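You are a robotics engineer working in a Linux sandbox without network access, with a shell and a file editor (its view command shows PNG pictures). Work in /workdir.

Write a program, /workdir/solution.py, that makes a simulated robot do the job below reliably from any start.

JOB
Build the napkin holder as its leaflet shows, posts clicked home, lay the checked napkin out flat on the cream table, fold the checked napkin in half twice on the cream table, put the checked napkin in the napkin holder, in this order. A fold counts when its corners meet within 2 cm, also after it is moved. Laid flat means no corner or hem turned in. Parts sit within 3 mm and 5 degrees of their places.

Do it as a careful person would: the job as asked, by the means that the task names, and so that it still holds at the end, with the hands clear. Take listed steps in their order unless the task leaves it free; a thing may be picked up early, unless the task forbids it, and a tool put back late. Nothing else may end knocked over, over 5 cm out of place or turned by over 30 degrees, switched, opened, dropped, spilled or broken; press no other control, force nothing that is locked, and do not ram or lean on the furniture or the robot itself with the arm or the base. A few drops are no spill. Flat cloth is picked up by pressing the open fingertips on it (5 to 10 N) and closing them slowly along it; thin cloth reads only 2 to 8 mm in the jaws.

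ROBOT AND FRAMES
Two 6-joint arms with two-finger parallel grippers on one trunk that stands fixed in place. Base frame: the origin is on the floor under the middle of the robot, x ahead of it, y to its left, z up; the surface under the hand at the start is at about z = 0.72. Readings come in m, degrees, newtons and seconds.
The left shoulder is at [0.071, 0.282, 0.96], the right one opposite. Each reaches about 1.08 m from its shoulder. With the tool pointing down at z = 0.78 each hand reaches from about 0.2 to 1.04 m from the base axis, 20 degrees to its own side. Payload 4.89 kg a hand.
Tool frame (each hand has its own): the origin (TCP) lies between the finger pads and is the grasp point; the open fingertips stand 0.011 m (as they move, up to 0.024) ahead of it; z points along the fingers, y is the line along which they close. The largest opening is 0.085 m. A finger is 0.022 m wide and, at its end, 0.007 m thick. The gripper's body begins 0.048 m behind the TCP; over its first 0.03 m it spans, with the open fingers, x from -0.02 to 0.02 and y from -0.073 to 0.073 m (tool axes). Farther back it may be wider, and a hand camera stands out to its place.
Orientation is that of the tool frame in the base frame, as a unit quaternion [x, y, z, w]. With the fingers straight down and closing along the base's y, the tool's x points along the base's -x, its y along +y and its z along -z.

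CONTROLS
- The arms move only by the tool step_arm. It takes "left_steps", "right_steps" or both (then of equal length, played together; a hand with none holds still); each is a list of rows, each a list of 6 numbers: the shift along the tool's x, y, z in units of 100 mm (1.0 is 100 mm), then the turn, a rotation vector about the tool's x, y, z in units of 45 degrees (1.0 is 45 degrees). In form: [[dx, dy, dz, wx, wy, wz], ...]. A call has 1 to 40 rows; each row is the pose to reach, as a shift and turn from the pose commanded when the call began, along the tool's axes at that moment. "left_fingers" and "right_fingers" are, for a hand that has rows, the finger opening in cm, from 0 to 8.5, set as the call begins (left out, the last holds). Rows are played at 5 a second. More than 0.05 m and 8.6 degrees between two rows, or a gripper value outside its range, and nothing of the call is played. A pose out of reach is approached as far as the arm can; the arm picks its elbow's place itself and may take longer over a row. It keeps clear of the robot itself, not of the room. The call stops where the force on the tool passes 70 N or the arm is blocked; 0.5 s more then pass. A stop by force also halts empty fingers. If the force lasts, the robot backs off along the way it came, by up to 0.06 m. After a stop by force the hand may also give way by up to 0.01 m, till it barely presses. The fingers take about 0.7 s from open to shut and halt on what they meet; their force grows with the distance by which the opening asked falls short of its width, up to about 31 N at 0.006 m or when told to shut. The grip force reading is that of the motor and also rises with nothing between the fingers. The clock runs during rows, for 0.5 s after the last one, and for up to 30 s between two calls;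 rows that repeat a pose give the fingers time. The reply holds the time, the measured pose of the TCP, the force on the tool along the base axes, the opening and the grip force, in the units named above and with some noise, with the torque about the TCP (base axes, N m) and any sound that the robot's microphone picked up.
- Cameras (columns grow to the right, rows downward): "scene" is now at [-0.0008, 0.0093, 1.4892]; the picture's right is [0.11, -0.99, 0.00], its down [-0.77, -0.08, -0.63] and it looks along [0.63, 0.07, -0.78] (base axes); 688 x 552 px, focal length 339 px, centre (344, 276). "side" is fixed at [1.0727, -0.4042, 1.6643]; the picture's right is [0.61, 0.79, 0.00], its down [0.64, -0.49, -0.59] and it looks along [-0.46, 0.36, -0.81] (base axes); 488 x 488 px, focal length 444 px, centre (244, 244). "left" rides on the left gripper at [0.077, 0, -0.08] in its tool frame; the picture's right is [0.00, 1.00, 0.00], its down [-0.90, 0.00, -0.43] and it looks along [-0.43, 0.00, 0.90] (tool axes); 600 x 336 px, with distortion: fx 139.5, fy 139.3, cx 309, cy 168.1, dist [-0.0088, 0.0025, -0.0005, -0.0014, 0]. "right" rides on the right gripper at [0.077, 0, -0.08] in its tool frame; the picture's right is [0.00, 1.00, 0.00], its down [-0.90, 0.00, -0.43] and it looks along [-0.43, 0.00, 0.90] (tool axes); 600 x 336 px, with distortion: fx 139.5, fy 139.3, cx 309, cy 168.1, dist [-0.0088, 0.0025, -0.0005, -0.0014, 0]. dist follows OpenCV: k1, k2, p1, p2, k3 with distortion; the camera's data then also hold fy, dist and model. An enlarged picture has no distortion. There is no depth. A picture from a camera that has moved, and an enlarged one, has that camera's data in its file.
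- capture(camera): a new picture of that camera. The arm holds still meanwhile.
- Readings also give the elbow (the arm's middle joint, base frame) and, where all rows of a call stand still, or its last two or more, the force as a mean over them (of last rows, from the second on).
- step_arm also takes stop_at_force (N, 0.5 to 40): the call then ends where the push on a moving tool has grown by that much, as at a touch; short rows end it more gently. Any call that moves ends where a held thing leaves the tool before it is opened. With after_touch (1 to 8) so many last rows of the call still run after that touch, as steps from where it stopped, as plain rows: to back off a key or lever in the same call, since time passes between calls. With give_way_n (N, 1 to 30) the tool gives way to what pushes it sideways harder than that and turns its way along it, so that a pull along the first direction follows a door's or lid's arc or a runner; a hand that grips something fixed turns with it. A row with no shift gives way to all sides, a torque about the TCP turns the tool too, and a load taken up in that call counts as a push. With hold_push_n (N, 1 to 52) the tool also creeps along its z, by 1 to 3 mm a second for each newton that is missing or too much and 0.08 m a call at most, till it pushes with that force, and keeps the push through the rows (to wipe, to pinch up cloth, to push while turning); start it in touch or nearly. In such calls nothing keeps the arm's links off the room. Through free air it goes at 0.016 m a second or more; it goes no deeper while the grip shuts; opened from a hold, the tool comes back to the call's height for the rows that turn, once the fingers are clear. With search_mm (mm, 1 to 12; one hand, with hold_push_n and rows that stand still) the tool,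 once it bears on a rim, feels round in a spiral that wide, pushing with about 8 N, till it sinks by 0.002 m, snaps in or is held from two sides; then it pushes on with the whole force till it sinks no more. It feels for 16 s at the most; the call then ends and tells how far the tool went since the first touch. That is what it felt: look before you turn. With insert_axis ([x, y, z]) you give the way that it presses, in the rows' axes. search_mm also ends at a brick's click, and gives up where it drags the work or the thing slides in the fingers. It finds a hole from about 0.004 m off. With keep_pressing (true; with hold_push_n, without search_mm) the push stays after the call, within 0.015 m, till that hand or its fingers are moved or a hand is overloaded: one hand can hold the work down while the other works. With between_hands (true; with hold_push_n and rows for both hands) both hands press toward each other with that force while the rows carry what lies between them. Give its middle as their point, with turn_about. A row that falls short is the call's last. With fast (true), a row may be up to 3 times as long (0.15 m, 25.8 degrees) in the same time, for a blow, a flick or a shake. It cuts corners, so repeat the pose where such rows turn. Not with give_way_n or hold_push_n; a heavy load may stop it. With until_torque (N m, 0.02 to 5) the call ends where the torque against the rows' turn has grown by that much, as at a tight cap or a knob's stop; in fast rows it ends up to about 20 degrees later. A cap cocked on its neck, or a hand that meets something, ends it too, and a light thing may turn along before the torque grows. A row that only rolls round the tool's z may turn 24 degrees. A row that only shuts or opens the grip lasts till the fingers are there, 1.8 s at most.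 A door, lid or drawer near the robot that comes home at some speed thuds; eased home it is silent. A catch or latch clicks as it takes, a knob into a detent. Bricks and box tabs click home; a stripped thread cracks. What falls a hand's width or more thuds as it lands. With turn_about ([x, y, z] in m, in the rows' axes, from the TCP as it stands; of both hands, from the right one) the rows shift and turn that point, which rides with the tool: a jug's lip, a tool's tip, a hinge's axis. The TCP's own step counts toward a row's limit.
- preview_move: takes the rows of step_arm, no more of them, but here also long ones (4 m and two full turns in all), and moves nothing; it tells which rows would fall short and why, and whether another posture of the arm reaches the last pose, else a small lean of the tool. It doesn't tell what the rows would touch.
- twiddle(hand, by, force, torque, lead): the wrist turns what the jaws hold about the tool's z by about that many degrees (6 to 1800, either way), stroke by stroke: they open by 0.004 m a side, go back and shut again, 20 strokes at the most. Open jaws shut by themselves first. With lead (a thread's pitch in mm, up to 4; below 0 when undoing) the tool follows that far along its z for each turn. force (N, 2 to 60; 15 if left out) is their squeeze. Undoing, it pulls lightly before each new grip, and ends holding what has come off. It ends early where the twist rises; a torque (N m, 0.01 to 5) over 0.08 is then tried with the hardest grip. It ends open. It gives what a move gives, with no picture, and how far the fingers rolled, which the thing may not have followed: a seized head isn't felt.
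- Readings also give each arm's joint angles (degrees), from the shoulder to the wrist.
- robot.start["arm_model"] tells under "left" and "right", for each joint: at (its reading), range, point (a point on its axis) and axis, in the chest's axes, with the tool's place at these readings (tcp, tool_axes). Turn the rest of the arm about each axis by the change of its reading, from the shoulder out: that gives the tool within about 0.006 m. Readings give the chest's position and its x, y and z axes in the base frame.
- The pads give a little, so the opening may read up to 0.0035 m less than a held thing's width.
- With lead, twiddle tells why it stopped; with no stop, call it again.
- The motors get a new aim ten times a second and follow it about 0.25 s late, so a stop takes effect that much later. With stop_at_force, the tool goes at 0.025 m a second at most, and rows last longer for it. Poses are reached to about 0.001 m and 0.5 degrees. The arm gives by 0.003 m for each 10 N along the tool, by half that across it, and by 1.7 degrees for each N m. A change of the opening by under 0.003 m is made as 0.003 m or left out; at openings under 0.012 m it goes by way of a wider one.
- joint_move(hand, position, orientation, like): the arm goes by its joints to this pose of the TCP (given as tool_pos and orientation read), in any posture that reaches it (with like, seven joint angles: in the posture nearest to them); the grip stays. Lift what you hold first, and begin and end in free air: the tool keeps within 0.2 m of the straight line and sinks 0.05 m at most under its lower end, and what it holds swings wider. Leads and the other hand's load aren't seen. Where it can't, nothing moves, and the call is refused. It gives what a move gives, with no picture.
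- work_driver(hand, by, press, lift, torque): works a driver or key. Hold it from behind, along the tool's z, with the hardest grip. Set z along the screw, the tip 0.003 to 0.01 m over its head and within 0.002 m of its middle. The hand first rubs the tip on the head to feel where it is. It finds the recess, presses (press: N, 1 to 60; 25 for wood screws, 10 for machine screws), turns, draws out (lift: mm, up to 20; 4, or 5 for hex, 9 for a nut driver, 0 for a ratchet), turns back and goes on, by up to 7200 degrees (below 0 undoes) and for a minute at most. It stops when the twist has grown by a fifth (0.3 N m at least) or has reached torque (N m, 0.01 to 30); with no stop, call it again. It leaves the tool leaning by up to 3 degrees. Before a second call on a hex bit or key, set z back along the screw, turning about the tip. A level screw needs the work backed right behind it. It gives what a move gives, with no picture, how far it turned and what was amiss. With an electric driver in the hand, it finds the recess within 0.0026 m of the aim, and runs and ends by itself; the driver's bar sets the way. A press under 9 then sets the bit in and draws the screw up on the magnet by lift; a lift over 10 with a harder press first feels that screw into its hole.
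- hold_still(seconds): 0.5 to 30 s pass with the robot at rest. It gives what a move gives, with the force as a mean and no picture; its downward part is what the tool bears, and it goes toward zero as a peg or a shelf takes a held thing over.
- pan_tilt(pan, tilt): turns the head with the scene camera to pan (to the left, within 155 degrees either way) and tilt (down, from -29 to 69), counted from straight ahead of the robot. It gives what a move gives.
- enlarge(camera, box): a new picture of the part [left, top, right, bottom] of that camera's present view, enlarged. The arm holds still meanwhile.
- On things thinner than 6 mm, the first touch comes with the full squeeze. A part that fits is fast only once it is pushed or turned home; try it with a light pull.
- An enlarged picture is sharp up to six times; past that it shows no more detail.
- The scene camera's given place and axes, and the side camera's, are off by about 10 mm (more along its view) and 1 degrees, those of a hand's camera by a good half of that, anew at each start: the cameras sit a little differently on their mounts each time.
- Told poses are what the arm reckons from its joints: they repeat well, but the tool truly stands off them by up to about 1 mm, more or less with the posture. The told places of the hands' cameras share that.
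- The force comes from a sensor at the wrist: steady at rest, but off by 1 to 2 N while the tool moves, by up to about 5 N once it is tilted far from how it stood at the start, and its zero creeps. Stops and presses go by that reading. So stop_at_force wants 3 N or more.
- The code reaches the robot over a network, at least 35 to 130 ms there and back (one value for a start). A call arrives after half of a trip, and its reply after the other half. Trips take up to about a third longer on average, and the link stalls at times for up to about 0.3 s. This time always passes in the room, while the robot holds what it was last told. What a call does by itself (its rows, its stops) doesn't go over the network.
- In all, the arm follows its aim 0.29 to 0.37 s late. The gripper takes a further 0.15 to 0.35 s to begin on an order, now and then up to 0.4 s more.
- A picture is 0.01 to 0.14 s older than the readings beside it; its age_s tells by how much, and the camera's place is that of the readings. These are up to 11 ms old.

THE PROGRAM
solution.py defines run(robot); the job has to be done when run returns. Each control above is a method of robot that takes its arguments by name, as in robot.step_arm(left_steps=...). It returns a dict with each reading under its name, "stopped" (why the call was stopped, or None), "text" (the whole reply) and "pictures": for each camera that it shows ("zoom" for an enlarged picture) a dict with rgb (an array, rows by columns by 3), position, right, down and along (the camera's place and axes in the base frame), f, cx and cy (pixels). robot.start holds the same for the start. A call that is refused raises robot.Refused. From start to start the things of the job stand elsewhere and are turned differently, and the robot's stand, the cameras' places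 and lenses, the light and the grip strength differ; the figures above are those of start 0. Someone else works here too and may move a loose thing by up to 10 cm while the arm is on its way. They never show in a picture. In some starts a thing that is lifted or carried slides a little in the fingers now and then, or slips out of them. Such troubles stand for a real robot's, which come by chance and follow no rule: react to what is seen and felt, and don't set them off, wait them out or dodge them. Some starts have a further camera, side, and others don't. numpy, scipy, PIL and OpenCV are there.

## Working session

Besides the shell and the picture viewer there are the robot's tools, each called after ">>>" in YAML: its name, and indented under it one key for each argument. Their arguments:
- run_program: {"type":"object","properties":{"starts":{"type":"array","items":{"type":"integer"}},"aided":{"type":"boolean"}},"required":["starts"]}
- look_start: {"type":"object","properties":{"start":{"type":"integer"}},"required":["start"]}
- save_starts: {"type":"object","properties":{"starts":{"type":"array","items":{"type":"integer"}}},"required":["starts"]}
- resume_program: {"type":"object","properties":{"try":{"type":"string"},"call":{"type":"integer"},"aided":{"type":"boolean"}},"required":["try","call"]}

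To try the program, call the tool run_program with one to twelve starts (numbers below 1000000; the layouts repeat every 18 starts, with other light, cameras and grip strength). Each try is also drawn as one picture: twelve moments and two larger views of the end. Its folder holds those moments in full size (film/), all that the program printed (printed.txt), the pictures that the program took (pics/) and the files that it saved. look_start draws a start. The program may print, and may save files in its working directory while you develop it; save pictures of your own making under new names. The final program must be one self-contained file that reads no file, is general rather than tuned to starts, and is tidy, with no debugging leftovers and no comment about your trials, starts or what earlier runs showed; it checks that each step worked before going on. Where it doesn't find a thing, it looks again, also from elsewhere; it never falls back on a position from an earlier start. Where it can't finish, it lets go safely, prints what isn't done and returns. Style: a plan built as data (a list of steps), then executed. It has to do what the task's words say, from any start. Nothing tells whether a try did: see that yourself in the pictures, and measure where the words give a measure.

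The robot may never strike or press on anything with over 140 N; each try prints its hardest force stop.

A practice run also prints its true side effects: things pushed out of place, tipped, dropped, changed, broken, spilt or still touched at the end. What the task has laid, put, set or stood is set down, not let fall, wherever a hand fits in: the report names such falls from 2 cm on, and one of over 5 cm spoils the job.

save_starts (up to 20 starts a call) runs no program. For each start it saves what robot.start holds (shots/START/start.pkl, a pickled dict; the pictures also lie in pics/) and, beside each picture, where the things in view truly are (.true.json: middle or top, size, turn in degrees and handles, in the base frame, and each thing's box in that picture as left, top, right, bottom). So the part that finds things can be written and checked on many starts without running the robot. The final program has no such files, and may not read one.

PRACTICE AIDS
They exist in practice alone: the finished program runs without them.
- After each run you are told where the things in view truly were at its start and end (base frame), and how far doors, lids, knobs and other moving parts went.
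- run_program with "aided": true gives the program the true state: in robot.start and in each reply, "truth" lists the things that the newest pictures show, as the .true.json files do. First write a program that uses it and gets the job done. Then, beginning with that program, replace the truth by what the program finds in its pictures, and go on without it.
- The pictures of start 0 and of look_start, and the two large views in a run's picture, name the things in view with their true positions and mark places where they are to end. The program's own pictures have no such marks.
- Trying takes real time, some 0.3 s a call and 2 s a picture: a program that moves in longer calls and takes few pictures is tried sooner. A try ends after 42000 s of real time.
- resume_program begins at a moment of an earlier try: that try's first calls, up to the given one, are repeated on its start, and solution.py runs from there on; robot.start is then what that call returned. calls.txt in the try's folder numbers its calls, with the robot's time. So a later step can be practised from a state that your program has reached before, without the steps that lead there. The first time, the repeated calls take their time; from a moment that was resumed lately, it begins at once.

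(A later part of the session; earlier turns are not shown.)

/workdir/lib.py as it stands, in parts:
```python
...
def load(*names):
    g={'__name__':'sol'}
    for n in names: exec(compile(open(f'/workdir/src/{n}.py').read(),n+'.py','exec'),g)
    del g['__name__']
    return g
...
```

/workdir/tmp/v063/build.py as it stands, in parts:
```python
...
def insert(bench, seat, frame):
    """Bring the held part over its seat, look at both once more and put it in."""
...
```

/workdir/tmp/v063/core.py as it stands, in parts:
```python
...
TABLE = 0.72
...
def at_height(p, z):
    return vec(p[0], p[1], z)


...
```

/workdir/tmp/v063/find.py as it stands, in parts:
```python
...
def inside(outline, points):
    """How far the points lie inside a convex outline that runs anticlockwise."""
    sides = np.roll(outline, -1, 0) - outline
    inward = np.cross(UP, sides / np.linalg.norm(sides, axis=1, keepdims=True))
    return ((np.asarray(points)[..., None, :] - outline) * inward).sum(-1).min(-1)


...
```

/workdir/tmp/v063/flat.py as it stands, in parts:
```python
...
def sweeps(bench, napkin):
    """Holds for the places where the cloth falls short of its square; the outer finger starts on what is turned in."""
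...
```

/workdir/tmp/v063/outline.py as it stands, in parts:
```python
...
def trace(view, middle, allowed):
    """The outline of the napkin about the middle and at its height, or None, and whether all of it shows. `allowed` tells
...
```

View /workdir/tmp/out.png

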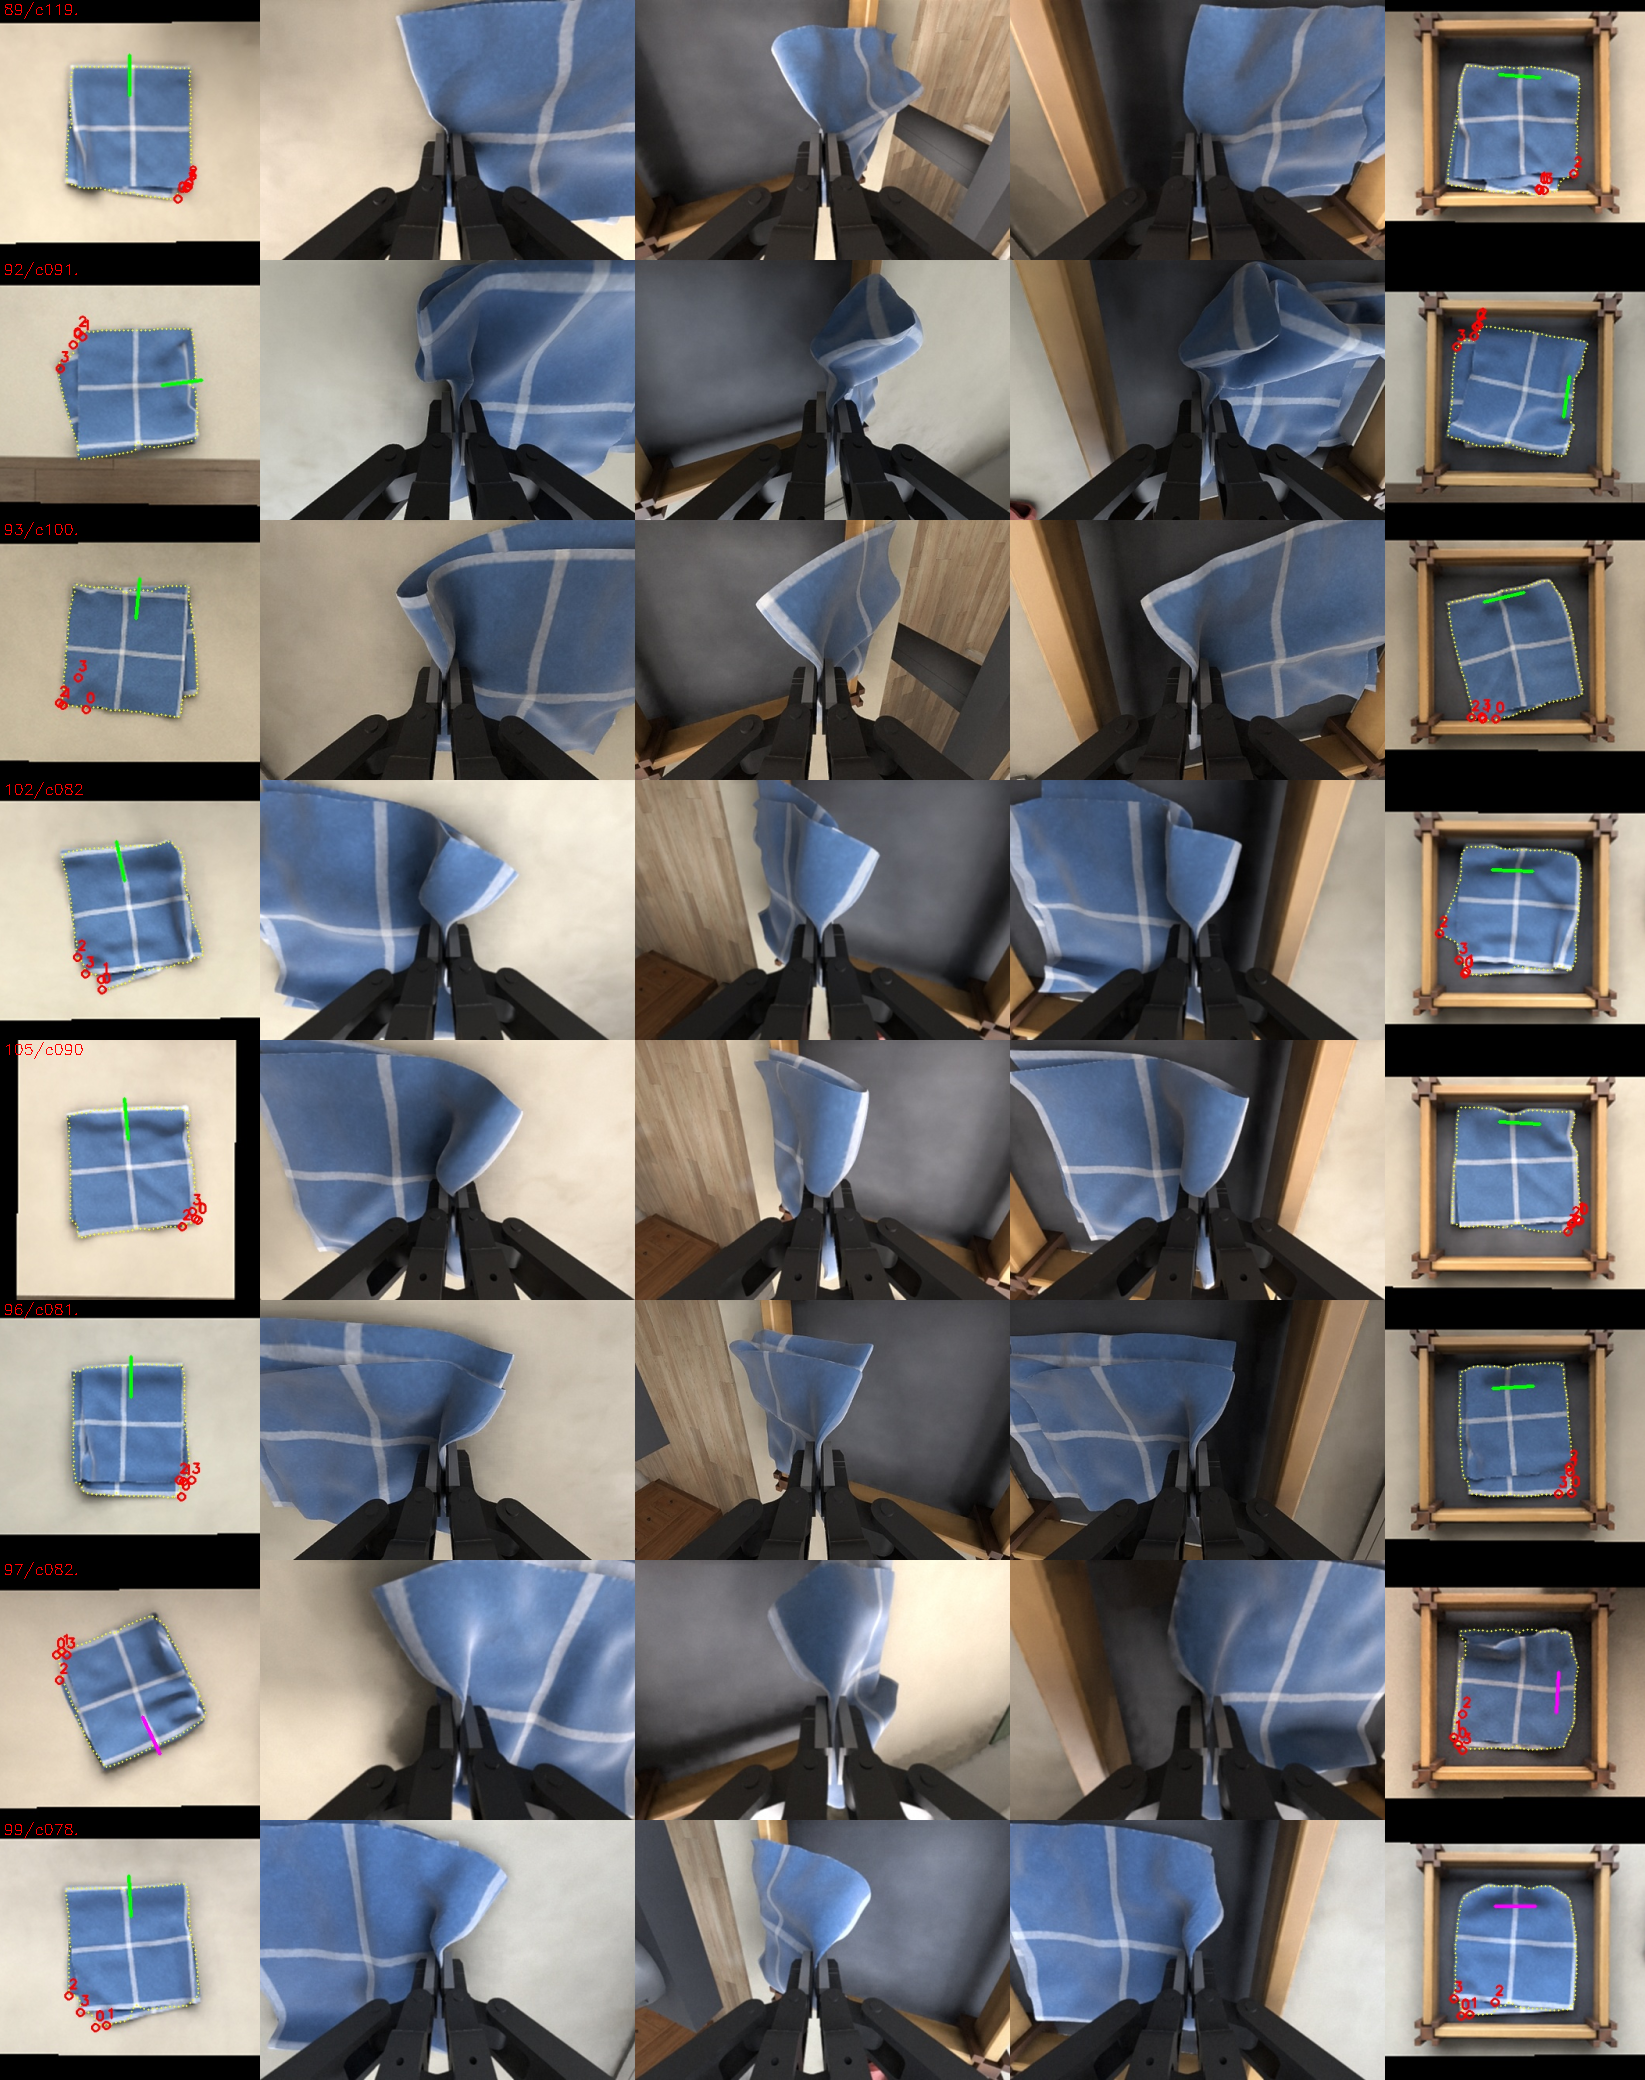

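```bash
cd /workdir; cat mont.py; R=runs/063_start; ./mont.py out 4 0.7 ${R}96/c073.jpg ${R}96/c074.jpg ${R}96/c091.jpg ${R}96/c092.jpg ${R}98/c103.jpg ${R}98/c104.jpg ${R}103/c083.jpg ${R}103/c084.jpg ${R}104/c085.jpg ${R}104/c086.jpg ${R}105/c080.jpg ${R}105/c081.jpg; grep -E '^#(417|418|419|420) ' runs/063_start105/log.txt | cut -c1-420;  grep -E '^#(576|577|578) ' runs/063_start103/log.txt | cut -c1-420
```

```text
#!/usr/bin/env python3
"""mont.py out cols scale files..."""
import sys,cv2,numpy as np,os
out,cols,sc=sys.argv[1],int(sys.argv[2]),float(sys.argv[3])
ims=[]
for f in sys.argv[4:]:
    i=cv2.imread(f); i=cv2.resize(i,None,fx=sc,fy=sc,interpolation=cv2.INTER_AREA)
    cv2.putText(i,os.path.basename(f)[:-4],(3,14),0,0.45,(0,0,255),1); ims.append(i)
W=max(i.shape[1] for i in ims); rows=[]
for k in range(0,len(ims),cols):
    g=ims[k:k+cols]; H=max(i.shape[0] for i in g); r=np.zeros((H,W*cols,3),np.uint8)
    for j,i in enumerate(g): r[:i.shape[0],j*W:j*W+i.shape[1]]=i
    rows.append(r)
cv2.imwrite('/workdir/tmp/'+out+'.png',np.vstack(rows))
#417 t=808.0 real=1371 step_arm {'hold_push_n': 6, 'left_steps': 12, 'left_fingers': 8.4, 'right_steps': 12, 'right_fingers': 8.4} | l [0.6208, 0.1514, 0.7313] F[2.7, -3.7, 8.0] o=0.0852 g=4.7 | r [0.9427, -0.1183, 0.7326] F[-1.7, 0.7, 6.9] o=0.0852 g=2.3 
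#418 t=809.2 real=1375 step_arm {'left_steps': 3, 'right_steps': 3} | l [0.6201, 0.1521, 0.779] F[1.7, -0.1, -1.5] o=0.084 g=0.2 | r [0.9427, -0.1186, 0.7799] F[-0.1, -0.3, -0.6] o=0.0843 g=0.2 stopped in row 3 (right hand): the held thing left the tool; the commanded pose is now the measured one
#419 t=810.1 real=1378 step_arm {'left_steps': 1, 'right_steps': 1} | l [0.6208, 0.1511, 0.7907] F[1.2, -0.5, -1.3] o=0.084 g=0.5 | r [0.9424, -0.1186, 0.792] F[0.4, -0.5, -0.4] o=0.0843 g=0.1 
#420 t=812.1 real=1381 step_arm {'left_steps': 7, 'right_steps': 7} | l [0.6204, 0.1513, 0.9603] F[1.1, -0.2, -1.0] o=0.084 g=0.0 | r [0.8483, -0.1523, 0.9595] F[0.5, -0.9, -0.3] o=0.0843 g=0.1 
#576 t=1248.5 real=2380 step_arm {'hold_push_n': 6, 'left_steps': 12, 'left_fingers': 8.4, 'right_steps': 12, 'right_fingers': 8.4} | l [0.6907, 0.1717, 0.7311] F[2.2, -3.1, 5.3] o=0.0852 g=2.5 | r [0.9693, -0.1068, 0.7332] F[-3.4, 2.0, 4.8] o=0.0844 g=3.0 
#577 t=1249.9 real=2384 step_arm {'left_steps': 3, 'right_steps': 3} | l [0.6895, 0.1715, 0.7887] F[0.7, 0.0, -0.6] o=0.0848 g=0.0 | r [0.9693, -0.1068, 0.7898] F[-1.1, -0.6, -0.2] o=0.084 g=0.0 
#578 t=1252.0 real=2386 step_arm {'left_steps': 7, 'right_steps': 7} | l [0.69, 0.1717, 0.96] F[0.9, -0.3, -0.4] o=0.0848 g=0.1 | r [0.8756, -0.1403, 0.9597] F[-1.1, -0.3, -1.1] o=0.0836 g=0.1 
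```

View /workdir/tmp/out.png

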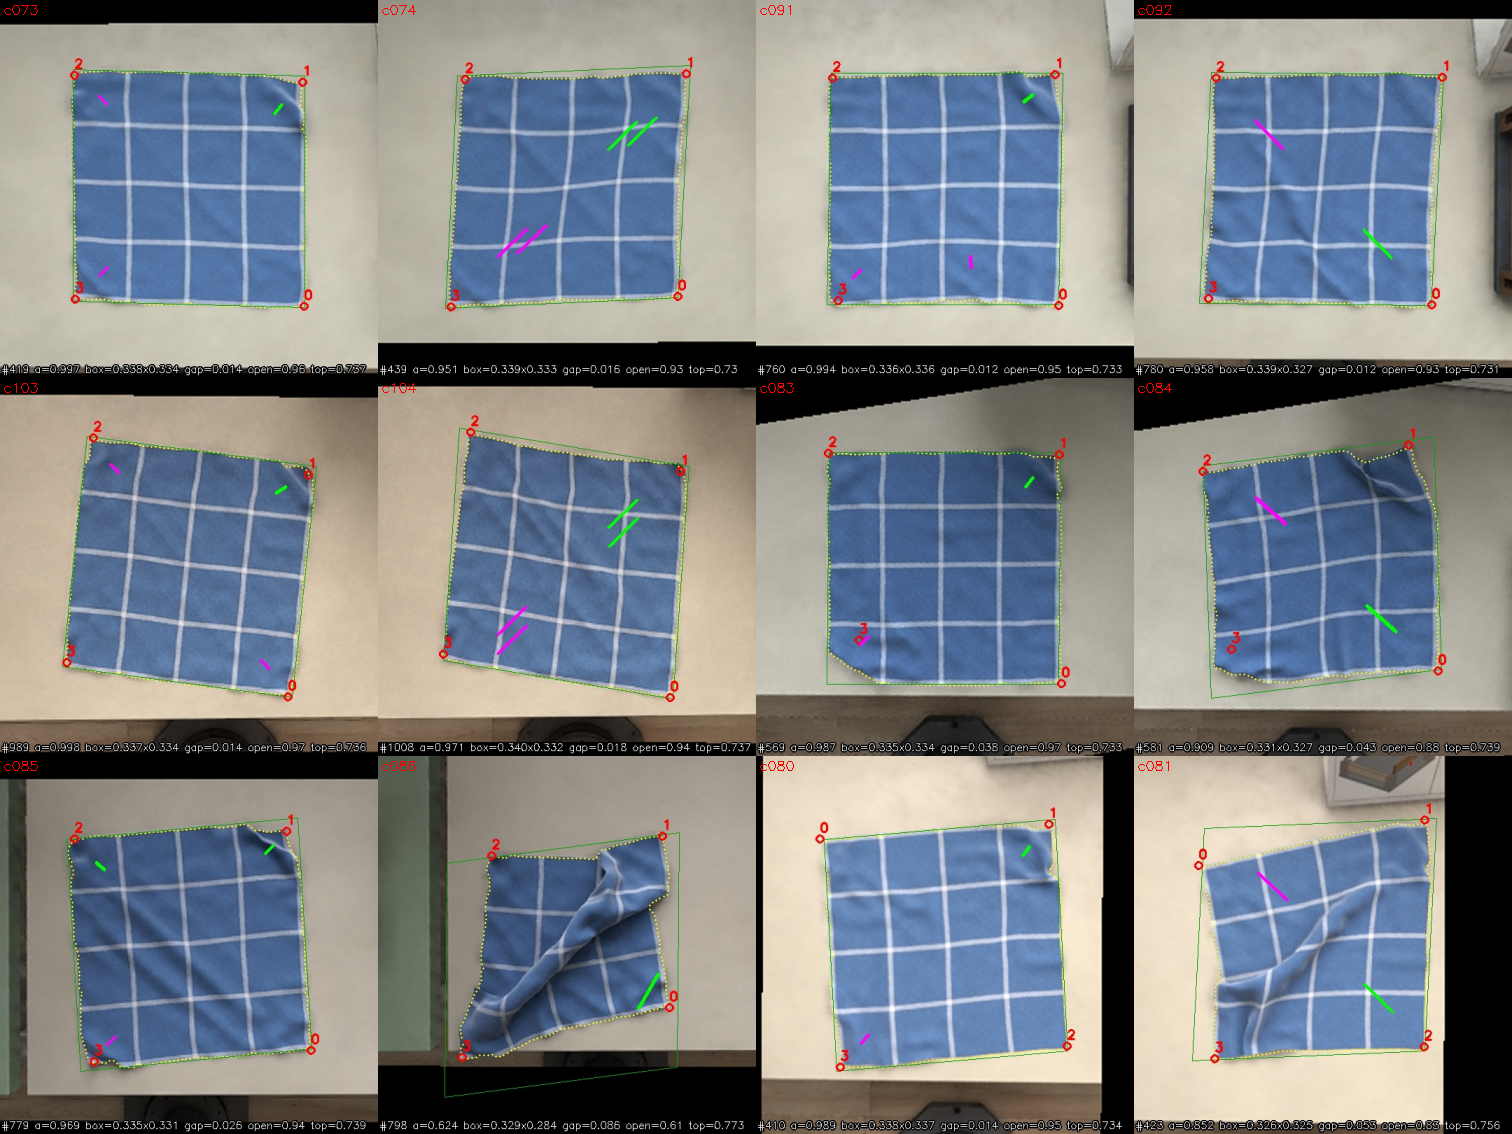

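```bash
cd /workdir; cat > tmp/laid.py <<'E'
import sys,re,glob,ast,numpy as np
run=sys.argv[1]; files=[]
for d in sorted(glob.glob(f'runs/{run}_start*'),key=lambda d:int(d.split('start')[1].split('_')[0])):
    L=open(d+'/log.txt').read().split('\n'); ev=[]; n=0; kind=''
    for l in L:
        m=re.match(r'#(\d+) ',l)
        if m: n=int(m[1])
        if l.startswith('   >> plan sq'): kind=re.search(r' ([bd][bd]) ',l)[1]; ev=[]
        m=re.match(r'   >> laid o (\S+) (\[\[.*\]\]) d .* tool (.*)',l)
        if m: ev.append((n,float(m[1]),ast.literal_eval(m[2]),ast.literal_eval(m[3])))
        m=re.match(r'   >> cloth (\d+) #(\d+) a=([\d.]+).*?(gap=([\d.]+))? open=(\S+) top=(\S+).* z=(.*)',l)
        if m and ev:
            print(d.split('start')[1],kind,[(e[0],e[1],e[3]) for e in ev],'->',m[1],m[3],m[5],m[7],m[8]); ev=[]
E
python3 tmp/laid.py 063 | grep ' dd '
```

```text
96 dd [(353, 0.0019, [[0, 18, 31]]), (354, 0.0017, [[-18, 0, 29]])] -> 70 0.981 0.012 0.733 [1, 1, 1, 2]
96 dd [(411, 0.0019, [[2, 13, 30]]), (412, 0.0019, [[-11, -20, 28]])] -> 73 0.997 0.014 0.737 [1, 1, 1, 4]
96 dd [(491, 0.0019, [[5, 15, 29]]), (492, 0.0019, [[1, -17, 29]])] -> 76 0.985 0.014 0.731 [3, 1, 1, 2]
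96 dd [(713, 0.0017, [[-6, 20, 28]]), (714, 0.0019, [[2, -18, 29]])] -> 90 0.910 0.034 0.752 [6, 1, 2, 10]
96 dd [(811, 0.0019, [[0, 17, 29]]), (812, 0.0019, [[0, -21, 20]])] -> 94 0.991 0.010 0.735 [2, 1, 1, 13]
98 dd [(407, 0.0021, [[-4, 1, 33]]), (408, 0.0021, [[-3, -18, 28]])] -> 73 0.977 0.029 0.74 [1, 20, 1, 3]
98 dd [(828, 0.0017, [[0, 13, 29]]), (829, 0.0021, [[7, -3, 25]])] -> 97 0.926 0.026 0.737 [1, 7, 2, 12]
98 dd [(902, 0.0017, [[-20, 22, 25]]), (903, 0.0021, [[-1, -22, 27]])] -> 100 0.922 0.041 0.737 [12, 17, 3, 11]
98 dd [(981, 0.0017, [[10, 26, 28]]), (982, 0.0021, [[4, -16, 20]])] -> 103 0.998 0.014 0.736 [1, 16, 1, 11]
98 dd [(1048, 0.0017, [[15, 5, 35]]), (1049, 0.0021, [[3, -17, 29]])] -> 106 0.957 0.015 0.737 [1, 17, 1, 7]
99 dd [(391, 0.002, [[1, 19, 30]]), (392, 0.002, [[5, -19, 23]])] -> 72 0.865 0.056 0.748 [15, 3, 1, 9]
99 dd [(430, 0.002, [[-4, 12, 28]]), (431, 0.0023, [[-9, -18, 30]])] -> 73 0.984 0.012 0.735 [15, 1, 1, 6]
99 dd [(864, 0.002, [[9, -8, 30]]), (865, 0.002, [[5, -19, 21]])] -> 101 0.931 0.027 0.743 [4, 1, 1, 1]
100 dd [(407, 0.002, [[2, 18, 29]]), (408, 0.0015, [[-11, -19, 19]])] -> 73 0.990 0.009 0.731 [4, 3, 1, 1]
100 dd [(845, 0.002, [[-2, 17, 30]]), (846, 0.002, [[2, -16, 31]])] -> 97 0.814 0.069 0.742 [7, 18, 10, 1]
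100 dd [(872, 0.0025, [[-2, 18, 30]]), (873, 0.002, [[17, -20, 20]])] -> 98 0.862 0.049 0.744 [12, 17, 10, 1]
100 dd [(920, 0.002, [[-2, 0, 28]]), (921, 0.0025, [[9, -14, 33]])] -> 100 0.947 0.044 0.738 [18, 11, 10, 1]
100 dd [(990, 0.0015, [[0, 21, 28]]), (991, 0.002, [[-7, -9, 24]])] -> 103 0.895 0.046 0.739 [8, 12, 11, 1]
101 dd [(585, 0.002, [[3, 4, 30]]), (586, 0.002, [[-3, -26, 24]])] -> 84 1.005 0.005 0.73 [3, 3, 4, 1]
102 dd [(441, 0.002, [[-4, 16, 29]]), (442, 0.002, [[1, -18, 29]])] -> 74 0.979 0.018 0.737 [2, 1, 1, 0]
103 dd [(442, 0.002, [[-2, 18, 33]]), (443, 0.002, [[-2, -15, 37]])] -> 76 0.948 0.050 0.737 [1, 1, 1, 1]
103 dd [(500, 0.002, [[12, 16, 30]]), (501, 0.0016, [[30, -28, 26]])] -> 79 0.988 0.035 0.734 [1, 2, 1, 1]
103 dd [(561, 0.0016, [[7, 14, 30]]), (562, 0.002, [[6, -18, 30]])] -> 83 0.987 0.038 0.733 [1, 1, 1, 1]
103 dd [(612, 0.002, [[12, 19, 30]]), (613, 0.0016, [[25, -30, 27]])] -> 86 0.464 None 0.757 [1, 28, 1, 1]
104 dd [(404, 0.002, [[11, -20, 29]]), (405, 0.002, [[0, -22, 29]])] -> 71 0.958 0.034 0.74 [2, 9, 4, 1]
104 dd [(452, 0.002, [[-1, 15, 30]]), (453, 0.002, [[0, -23, 28]])] -> 73 0.942 0.030 0.738 [2, 5, 4, 1]
104 dd [(523, 0.002, [[8, -13, 31]]), (524, 0.002, [[10, -19, 27]])] -> 76 0.980 0.038 0.739 [1, 9, 3, 1]
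104 dd [(562, 0.002, [[-1, 18, 28]]), (563, 0.002, [[-2, -23, 28]])] -> 78 0.975 0.033 0.736 [5, 5, 3, 1]
104 dd [(632, 0.002, [[15, 25, 22]]), (633, 0.002, [[5, 18, 30]])] -> 80 0.952 0.041 0.735 [8, 6, 1, 1]
104 dd [(724, 0.002, [[0, -17, 29]]), (725, 0.0016, [[-15, -29, 20]])] -> 83 0.961 0.035 0.737 [5, 1, 1, 1]
104 dd [(771, 0.0016, [[-13, 14, 31]]), (772, 0.002, [[-9, 18, 30]])] -> 85 0.969 0.026 0.739 [2, 6, 1, 19]
104 dd [(910, 0.002, [[-2, 19, 28]]), (911, 0.002, [[-8, -19, 30]])] -> 91 0.943 0.036 0.736 [6, 3, 3, 1]
104 dd [(988, 0.002, [[26, 23, 29]]), (989, 0.002, [[15, 18, 29]])] -> 93 0.963 0.043 0.735 [8, 5, 3, 1]
104 dd [(1036, 0.002, [[0, -19, 31]]), (1037, 0.0016, [[2, -21, 31]])] -> 95 0.968 0.038 0.736 [6, 3, 4, 1]
104 dd [(1095, 0.0016, [[17, 3, 29]]), (1096, 0.002, [[2, -17, 28]])] -> 98 0.959 0.038 0.739 [7, 2, 1, 2]
105 dd [(402, 0.002, [[-7, 18, 28]]), (403, 0.002, [[-14, -19, 29]])] -> 80 0.989 0.014 0.734 [2, 1, 1, 1]
105 dd [(454, 0.002, [[4, 19, 30]]), (455, 0.0015, [[-3, 5, 30]])] -> 83 0.992 0.025 0.734 [1, 1, 1, 1]
105 dd [(505, 0.002, [[2, 2, 31]]), (506, 0.002, [[-8, -18, 32]])] -> 86 1.014 0.008 0.73 [5, 1, 1, 1]
106 dd [(410, 0.0025, [[1, 0, 25]]), (411, 0.0019, [[-8, -16, 30]])] -> 74 0.888 0.040 0.749 [13, 1, 1, 0]
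106 dd [(437, 0.0019, [[-4, -25, 29]]), (438, 0.0019, [[4, -21, 24]])] -> 75 0.917 0.034 0.746 [13, 2, 1, 1]
106 dd [(528, 0.0019, [[0, 19, 29]]), (529, 0.0019, [[4, -23, 27]])] -> 78 0.958 0.032 0.737 [12, 4, 2, 1]
106 dd [(605, 0.0019, [[-2, 17, 29]]), (606, 0.0019, [[9, 20, 29]])] -> 81 0.992 0.016 0.733 [13, 2, 3, 1]
106 dd [(652, 0.0019, [[0, 18, 31]]), (653, 0.0019, [[4, -12, 24]])] -> 83 0.984 0.024 0.737 [17, 1, 1, 1]
106 dd [(699, 0.0019, [[-1, 18, 30]]), (700, 0.0015, [[10, 19, 24]])] -> 85 0.964 0.033 0.741 [14, 1, 3, 6]
106 dd [(752, 0.0019, [[0, 19, 29]]), (753, 0.0019, [[3, -16, 29]])] -> 87 0.981 0.026 0.736 [11, 1, 2, 1]
106 dd [(798, 0.0019, [[0, 19, 30]]), (799, 0.0015, [[7, -12, 31]])] -> 89 0.965 0.027 0.74 [12, 1, 1, 0]
106 dd [(853, 0.0019, [[-1, 19, 30]]), (854, 0.0019, [[6, -20, 25]])] -> 91 0.970 0.026 0.737 [12, 2, 1, 1]
106 dd [(909, 0.0019, [[0, 19, 30]]), (910, 0.0015, [[4, 24, 31]])] -> 93 0.982 0.021 0.736 [11, 1, 1, 1]
106 dd [(958, 0.0019, [[-2, 18, 30]]), (959, 0.0015, [[4, -21, 25]])] -> 95 0.970 0.025 0.738 [13, 1, 1, 1]
106 dd [(1035, 0.0019, [[0, 18, 30]]), (1036, 0.0015, [[16, 16, 15]])] -> 99 0.970 0.024 0.746 [14, 1, 12, 1]
106 dd [(1090, 0.0019, [[-3, 19, 28]]), (1091, 0.0015, [[2, -21, 23]])] -> 101 0.977 0.022 0.738 [9, 1, 14, 1]
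106 dd [(1159, 0.0019, [[2, 20, 28]]), (1160, 0.0019, [[-4, -20, 28]])] -> 105 0.970 0.021 0.738 [12, 1, 9, 1]
107 dd [(368, 0.0015, [[-24, 28, 28]]), (369, 0.0019, [[3, -18, 29]])] -> 72 0.990 0.020 0.736 [1, 1, 1, 12]
```

```bash
cd /workdir; R=runs/063_start; ./mont.py out 5 0.62 ${R}104/c069.jpg ${R}104/c070.jpg ${R}104/c073.jpg ${R}104/c078.jpg ${R}104/c081.jpg ${R}104/c091.jpg ${R}104/c095.jpg ${R}106/c075.jpg ${R}106/c079.jpg ${R}106/c082.jpg ${R}106/c089.jpg ${R}106/c097.jpg ${R}106/c103.jpg ${R}103/c076.jpg ${R}103/c079.jpg
```

```text
(no output)
```

View /workdir/tmp/out.png

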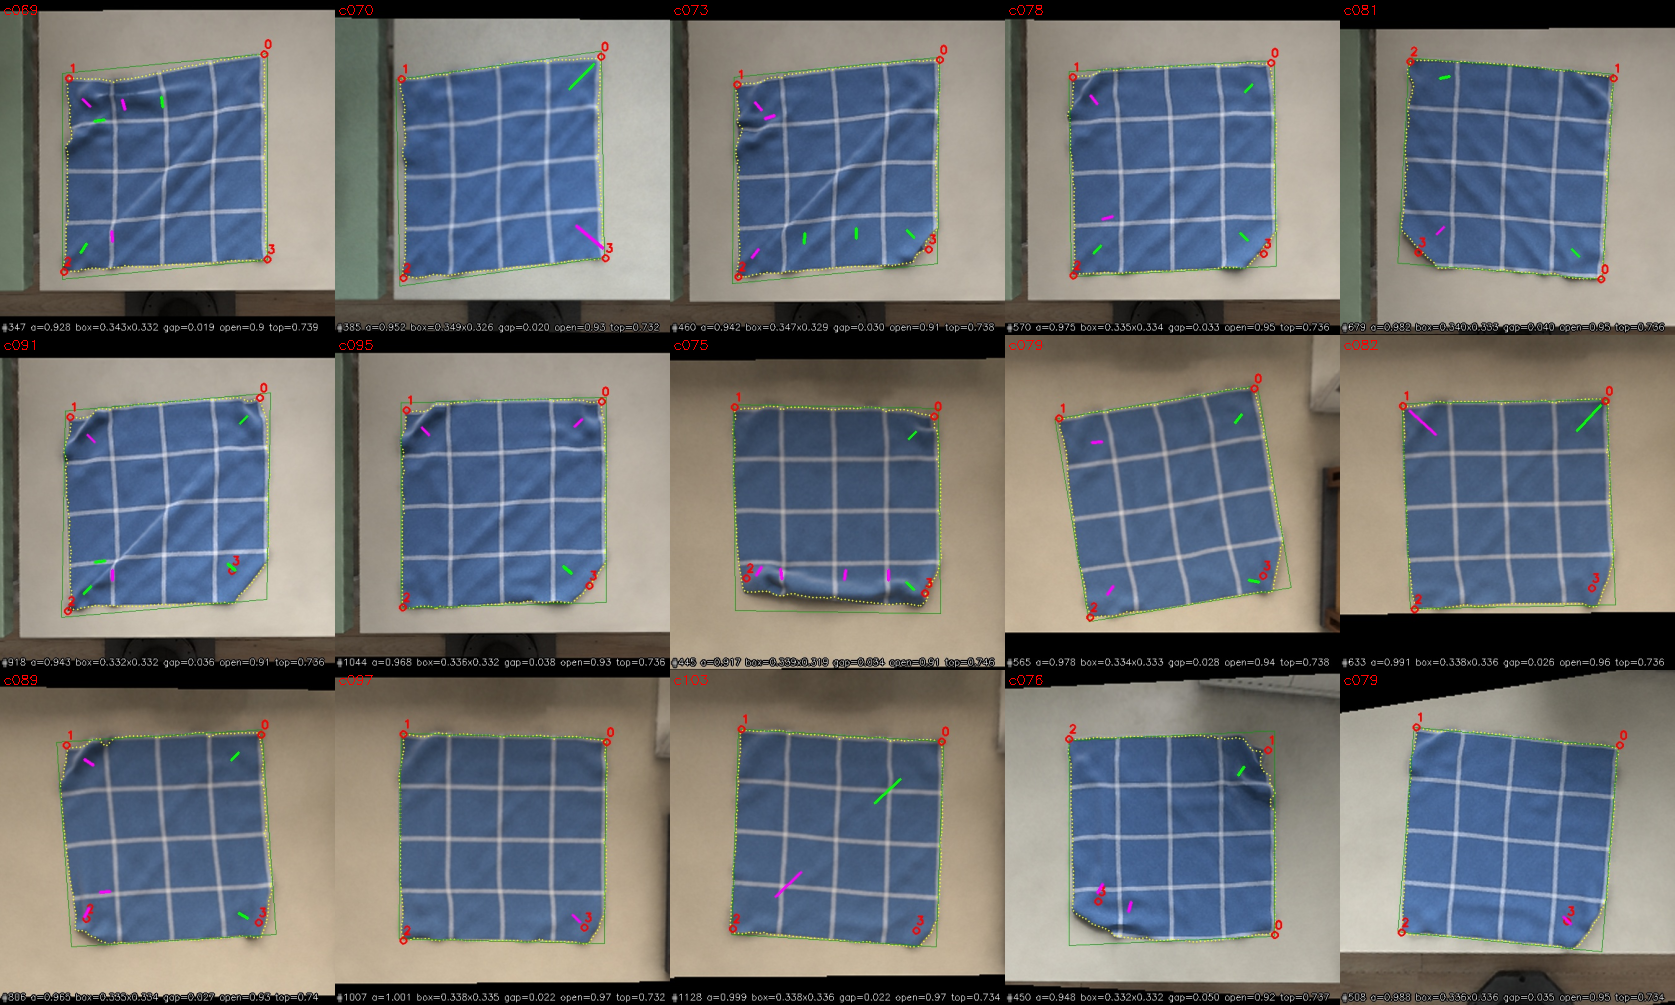

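```bash
cd /workdir
cat ds.py | head -40; cat > tmp/fl.py <<'E'
import sys; sys.path.insert(0,'/workdir')
from st import *
import re
out=[]
for run in ('062','063'):
  for d in sorted(glob.glob(f'/workdir/runs/{run}_start*')):
    for l in open(d+'/log.txt'):
        m=re.match(r'   >> cloth (\d+) #(\d+) a=([\d.]+)',l)
        if m and float(m[3])>.925:
            n=int(m[1]); s=pickle.load(open(f'{d}/d{n:03d}_state.pk','rb')); v=dview(f'{d}/d{n:03d}_cloth.pkl')
            if isinstance(v,tuple): v=v[0]
            nap,_=trace(v,at_height(s['middle'],TABLE),lambda p: inside(s['table'],p)>-.02)
            out.append((d.split('start')[1],n,run,s['middle'],nap.mask,nap.stripes,s['truth']))
pickle.dump(out,open('/workdir/tmp/flats.pk','wb')); print(len(out))
E
```

```text
"""dev: dataset of traced napkins"""
from lib import *
import numpy as np,cv2,glob,pickle,os
g=load('core','eye','fit','find','outline')
def dataset(pattern):
    out=[]
    for f in sorted(glob.glob(pattern)):
        try: s=pickle.load(open(f.replace('_cloth.pkl','_state.pk'),'rb'))
        except Exception: continue
        if s['middle'] is None or s['truth'] is None: continue
        v,_=reload_view(g,f)
        H=np.linalg.inv(s['holder']) if s['holder'] is not None else None
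        n,whole=g['trace'](v,g['at_height'](s['middle'],.732 if np.abs(g['apply'](H,s['middle'])[:2]).max()<.127 else .72),lambda p:(g['inside'](s['table'],p)>-0.02)&~((p[...,0]>s['back'][0]+.01)&(p[...,1]<s['back'][1]-.03)))
        if n is None or not whole: continue
        out.append((f.split('/')[-2][1:]+':'+os.path.basename(f)[1:4],n,v,np.array(s['truth']['own_corners']),s))
    return out
def ortho(n,v,half=0.21,k=1.5):
    im=np.nan_to_num(n.plan.draw(v,v.rgb.astype(np.float32))); c=n.plan.cells(n.middle).astype(int); h=int(half/n.plan.cell)
    im=cv2.resize(np.ascontiguousarray(im[c[0]-h:c[0]+h,c[1]-h:c[1]+h][::-1,::-1]),None,fx=k,fy=k,interpolation=cv2.INTER_CUBIC).clip(0,255).astype(np.uint8)
    px=lambda p:tuple(((c+h-1-n.plan.cells(p))[::-1]*k+k/2).astype(int).tolist())
    return im,px
```

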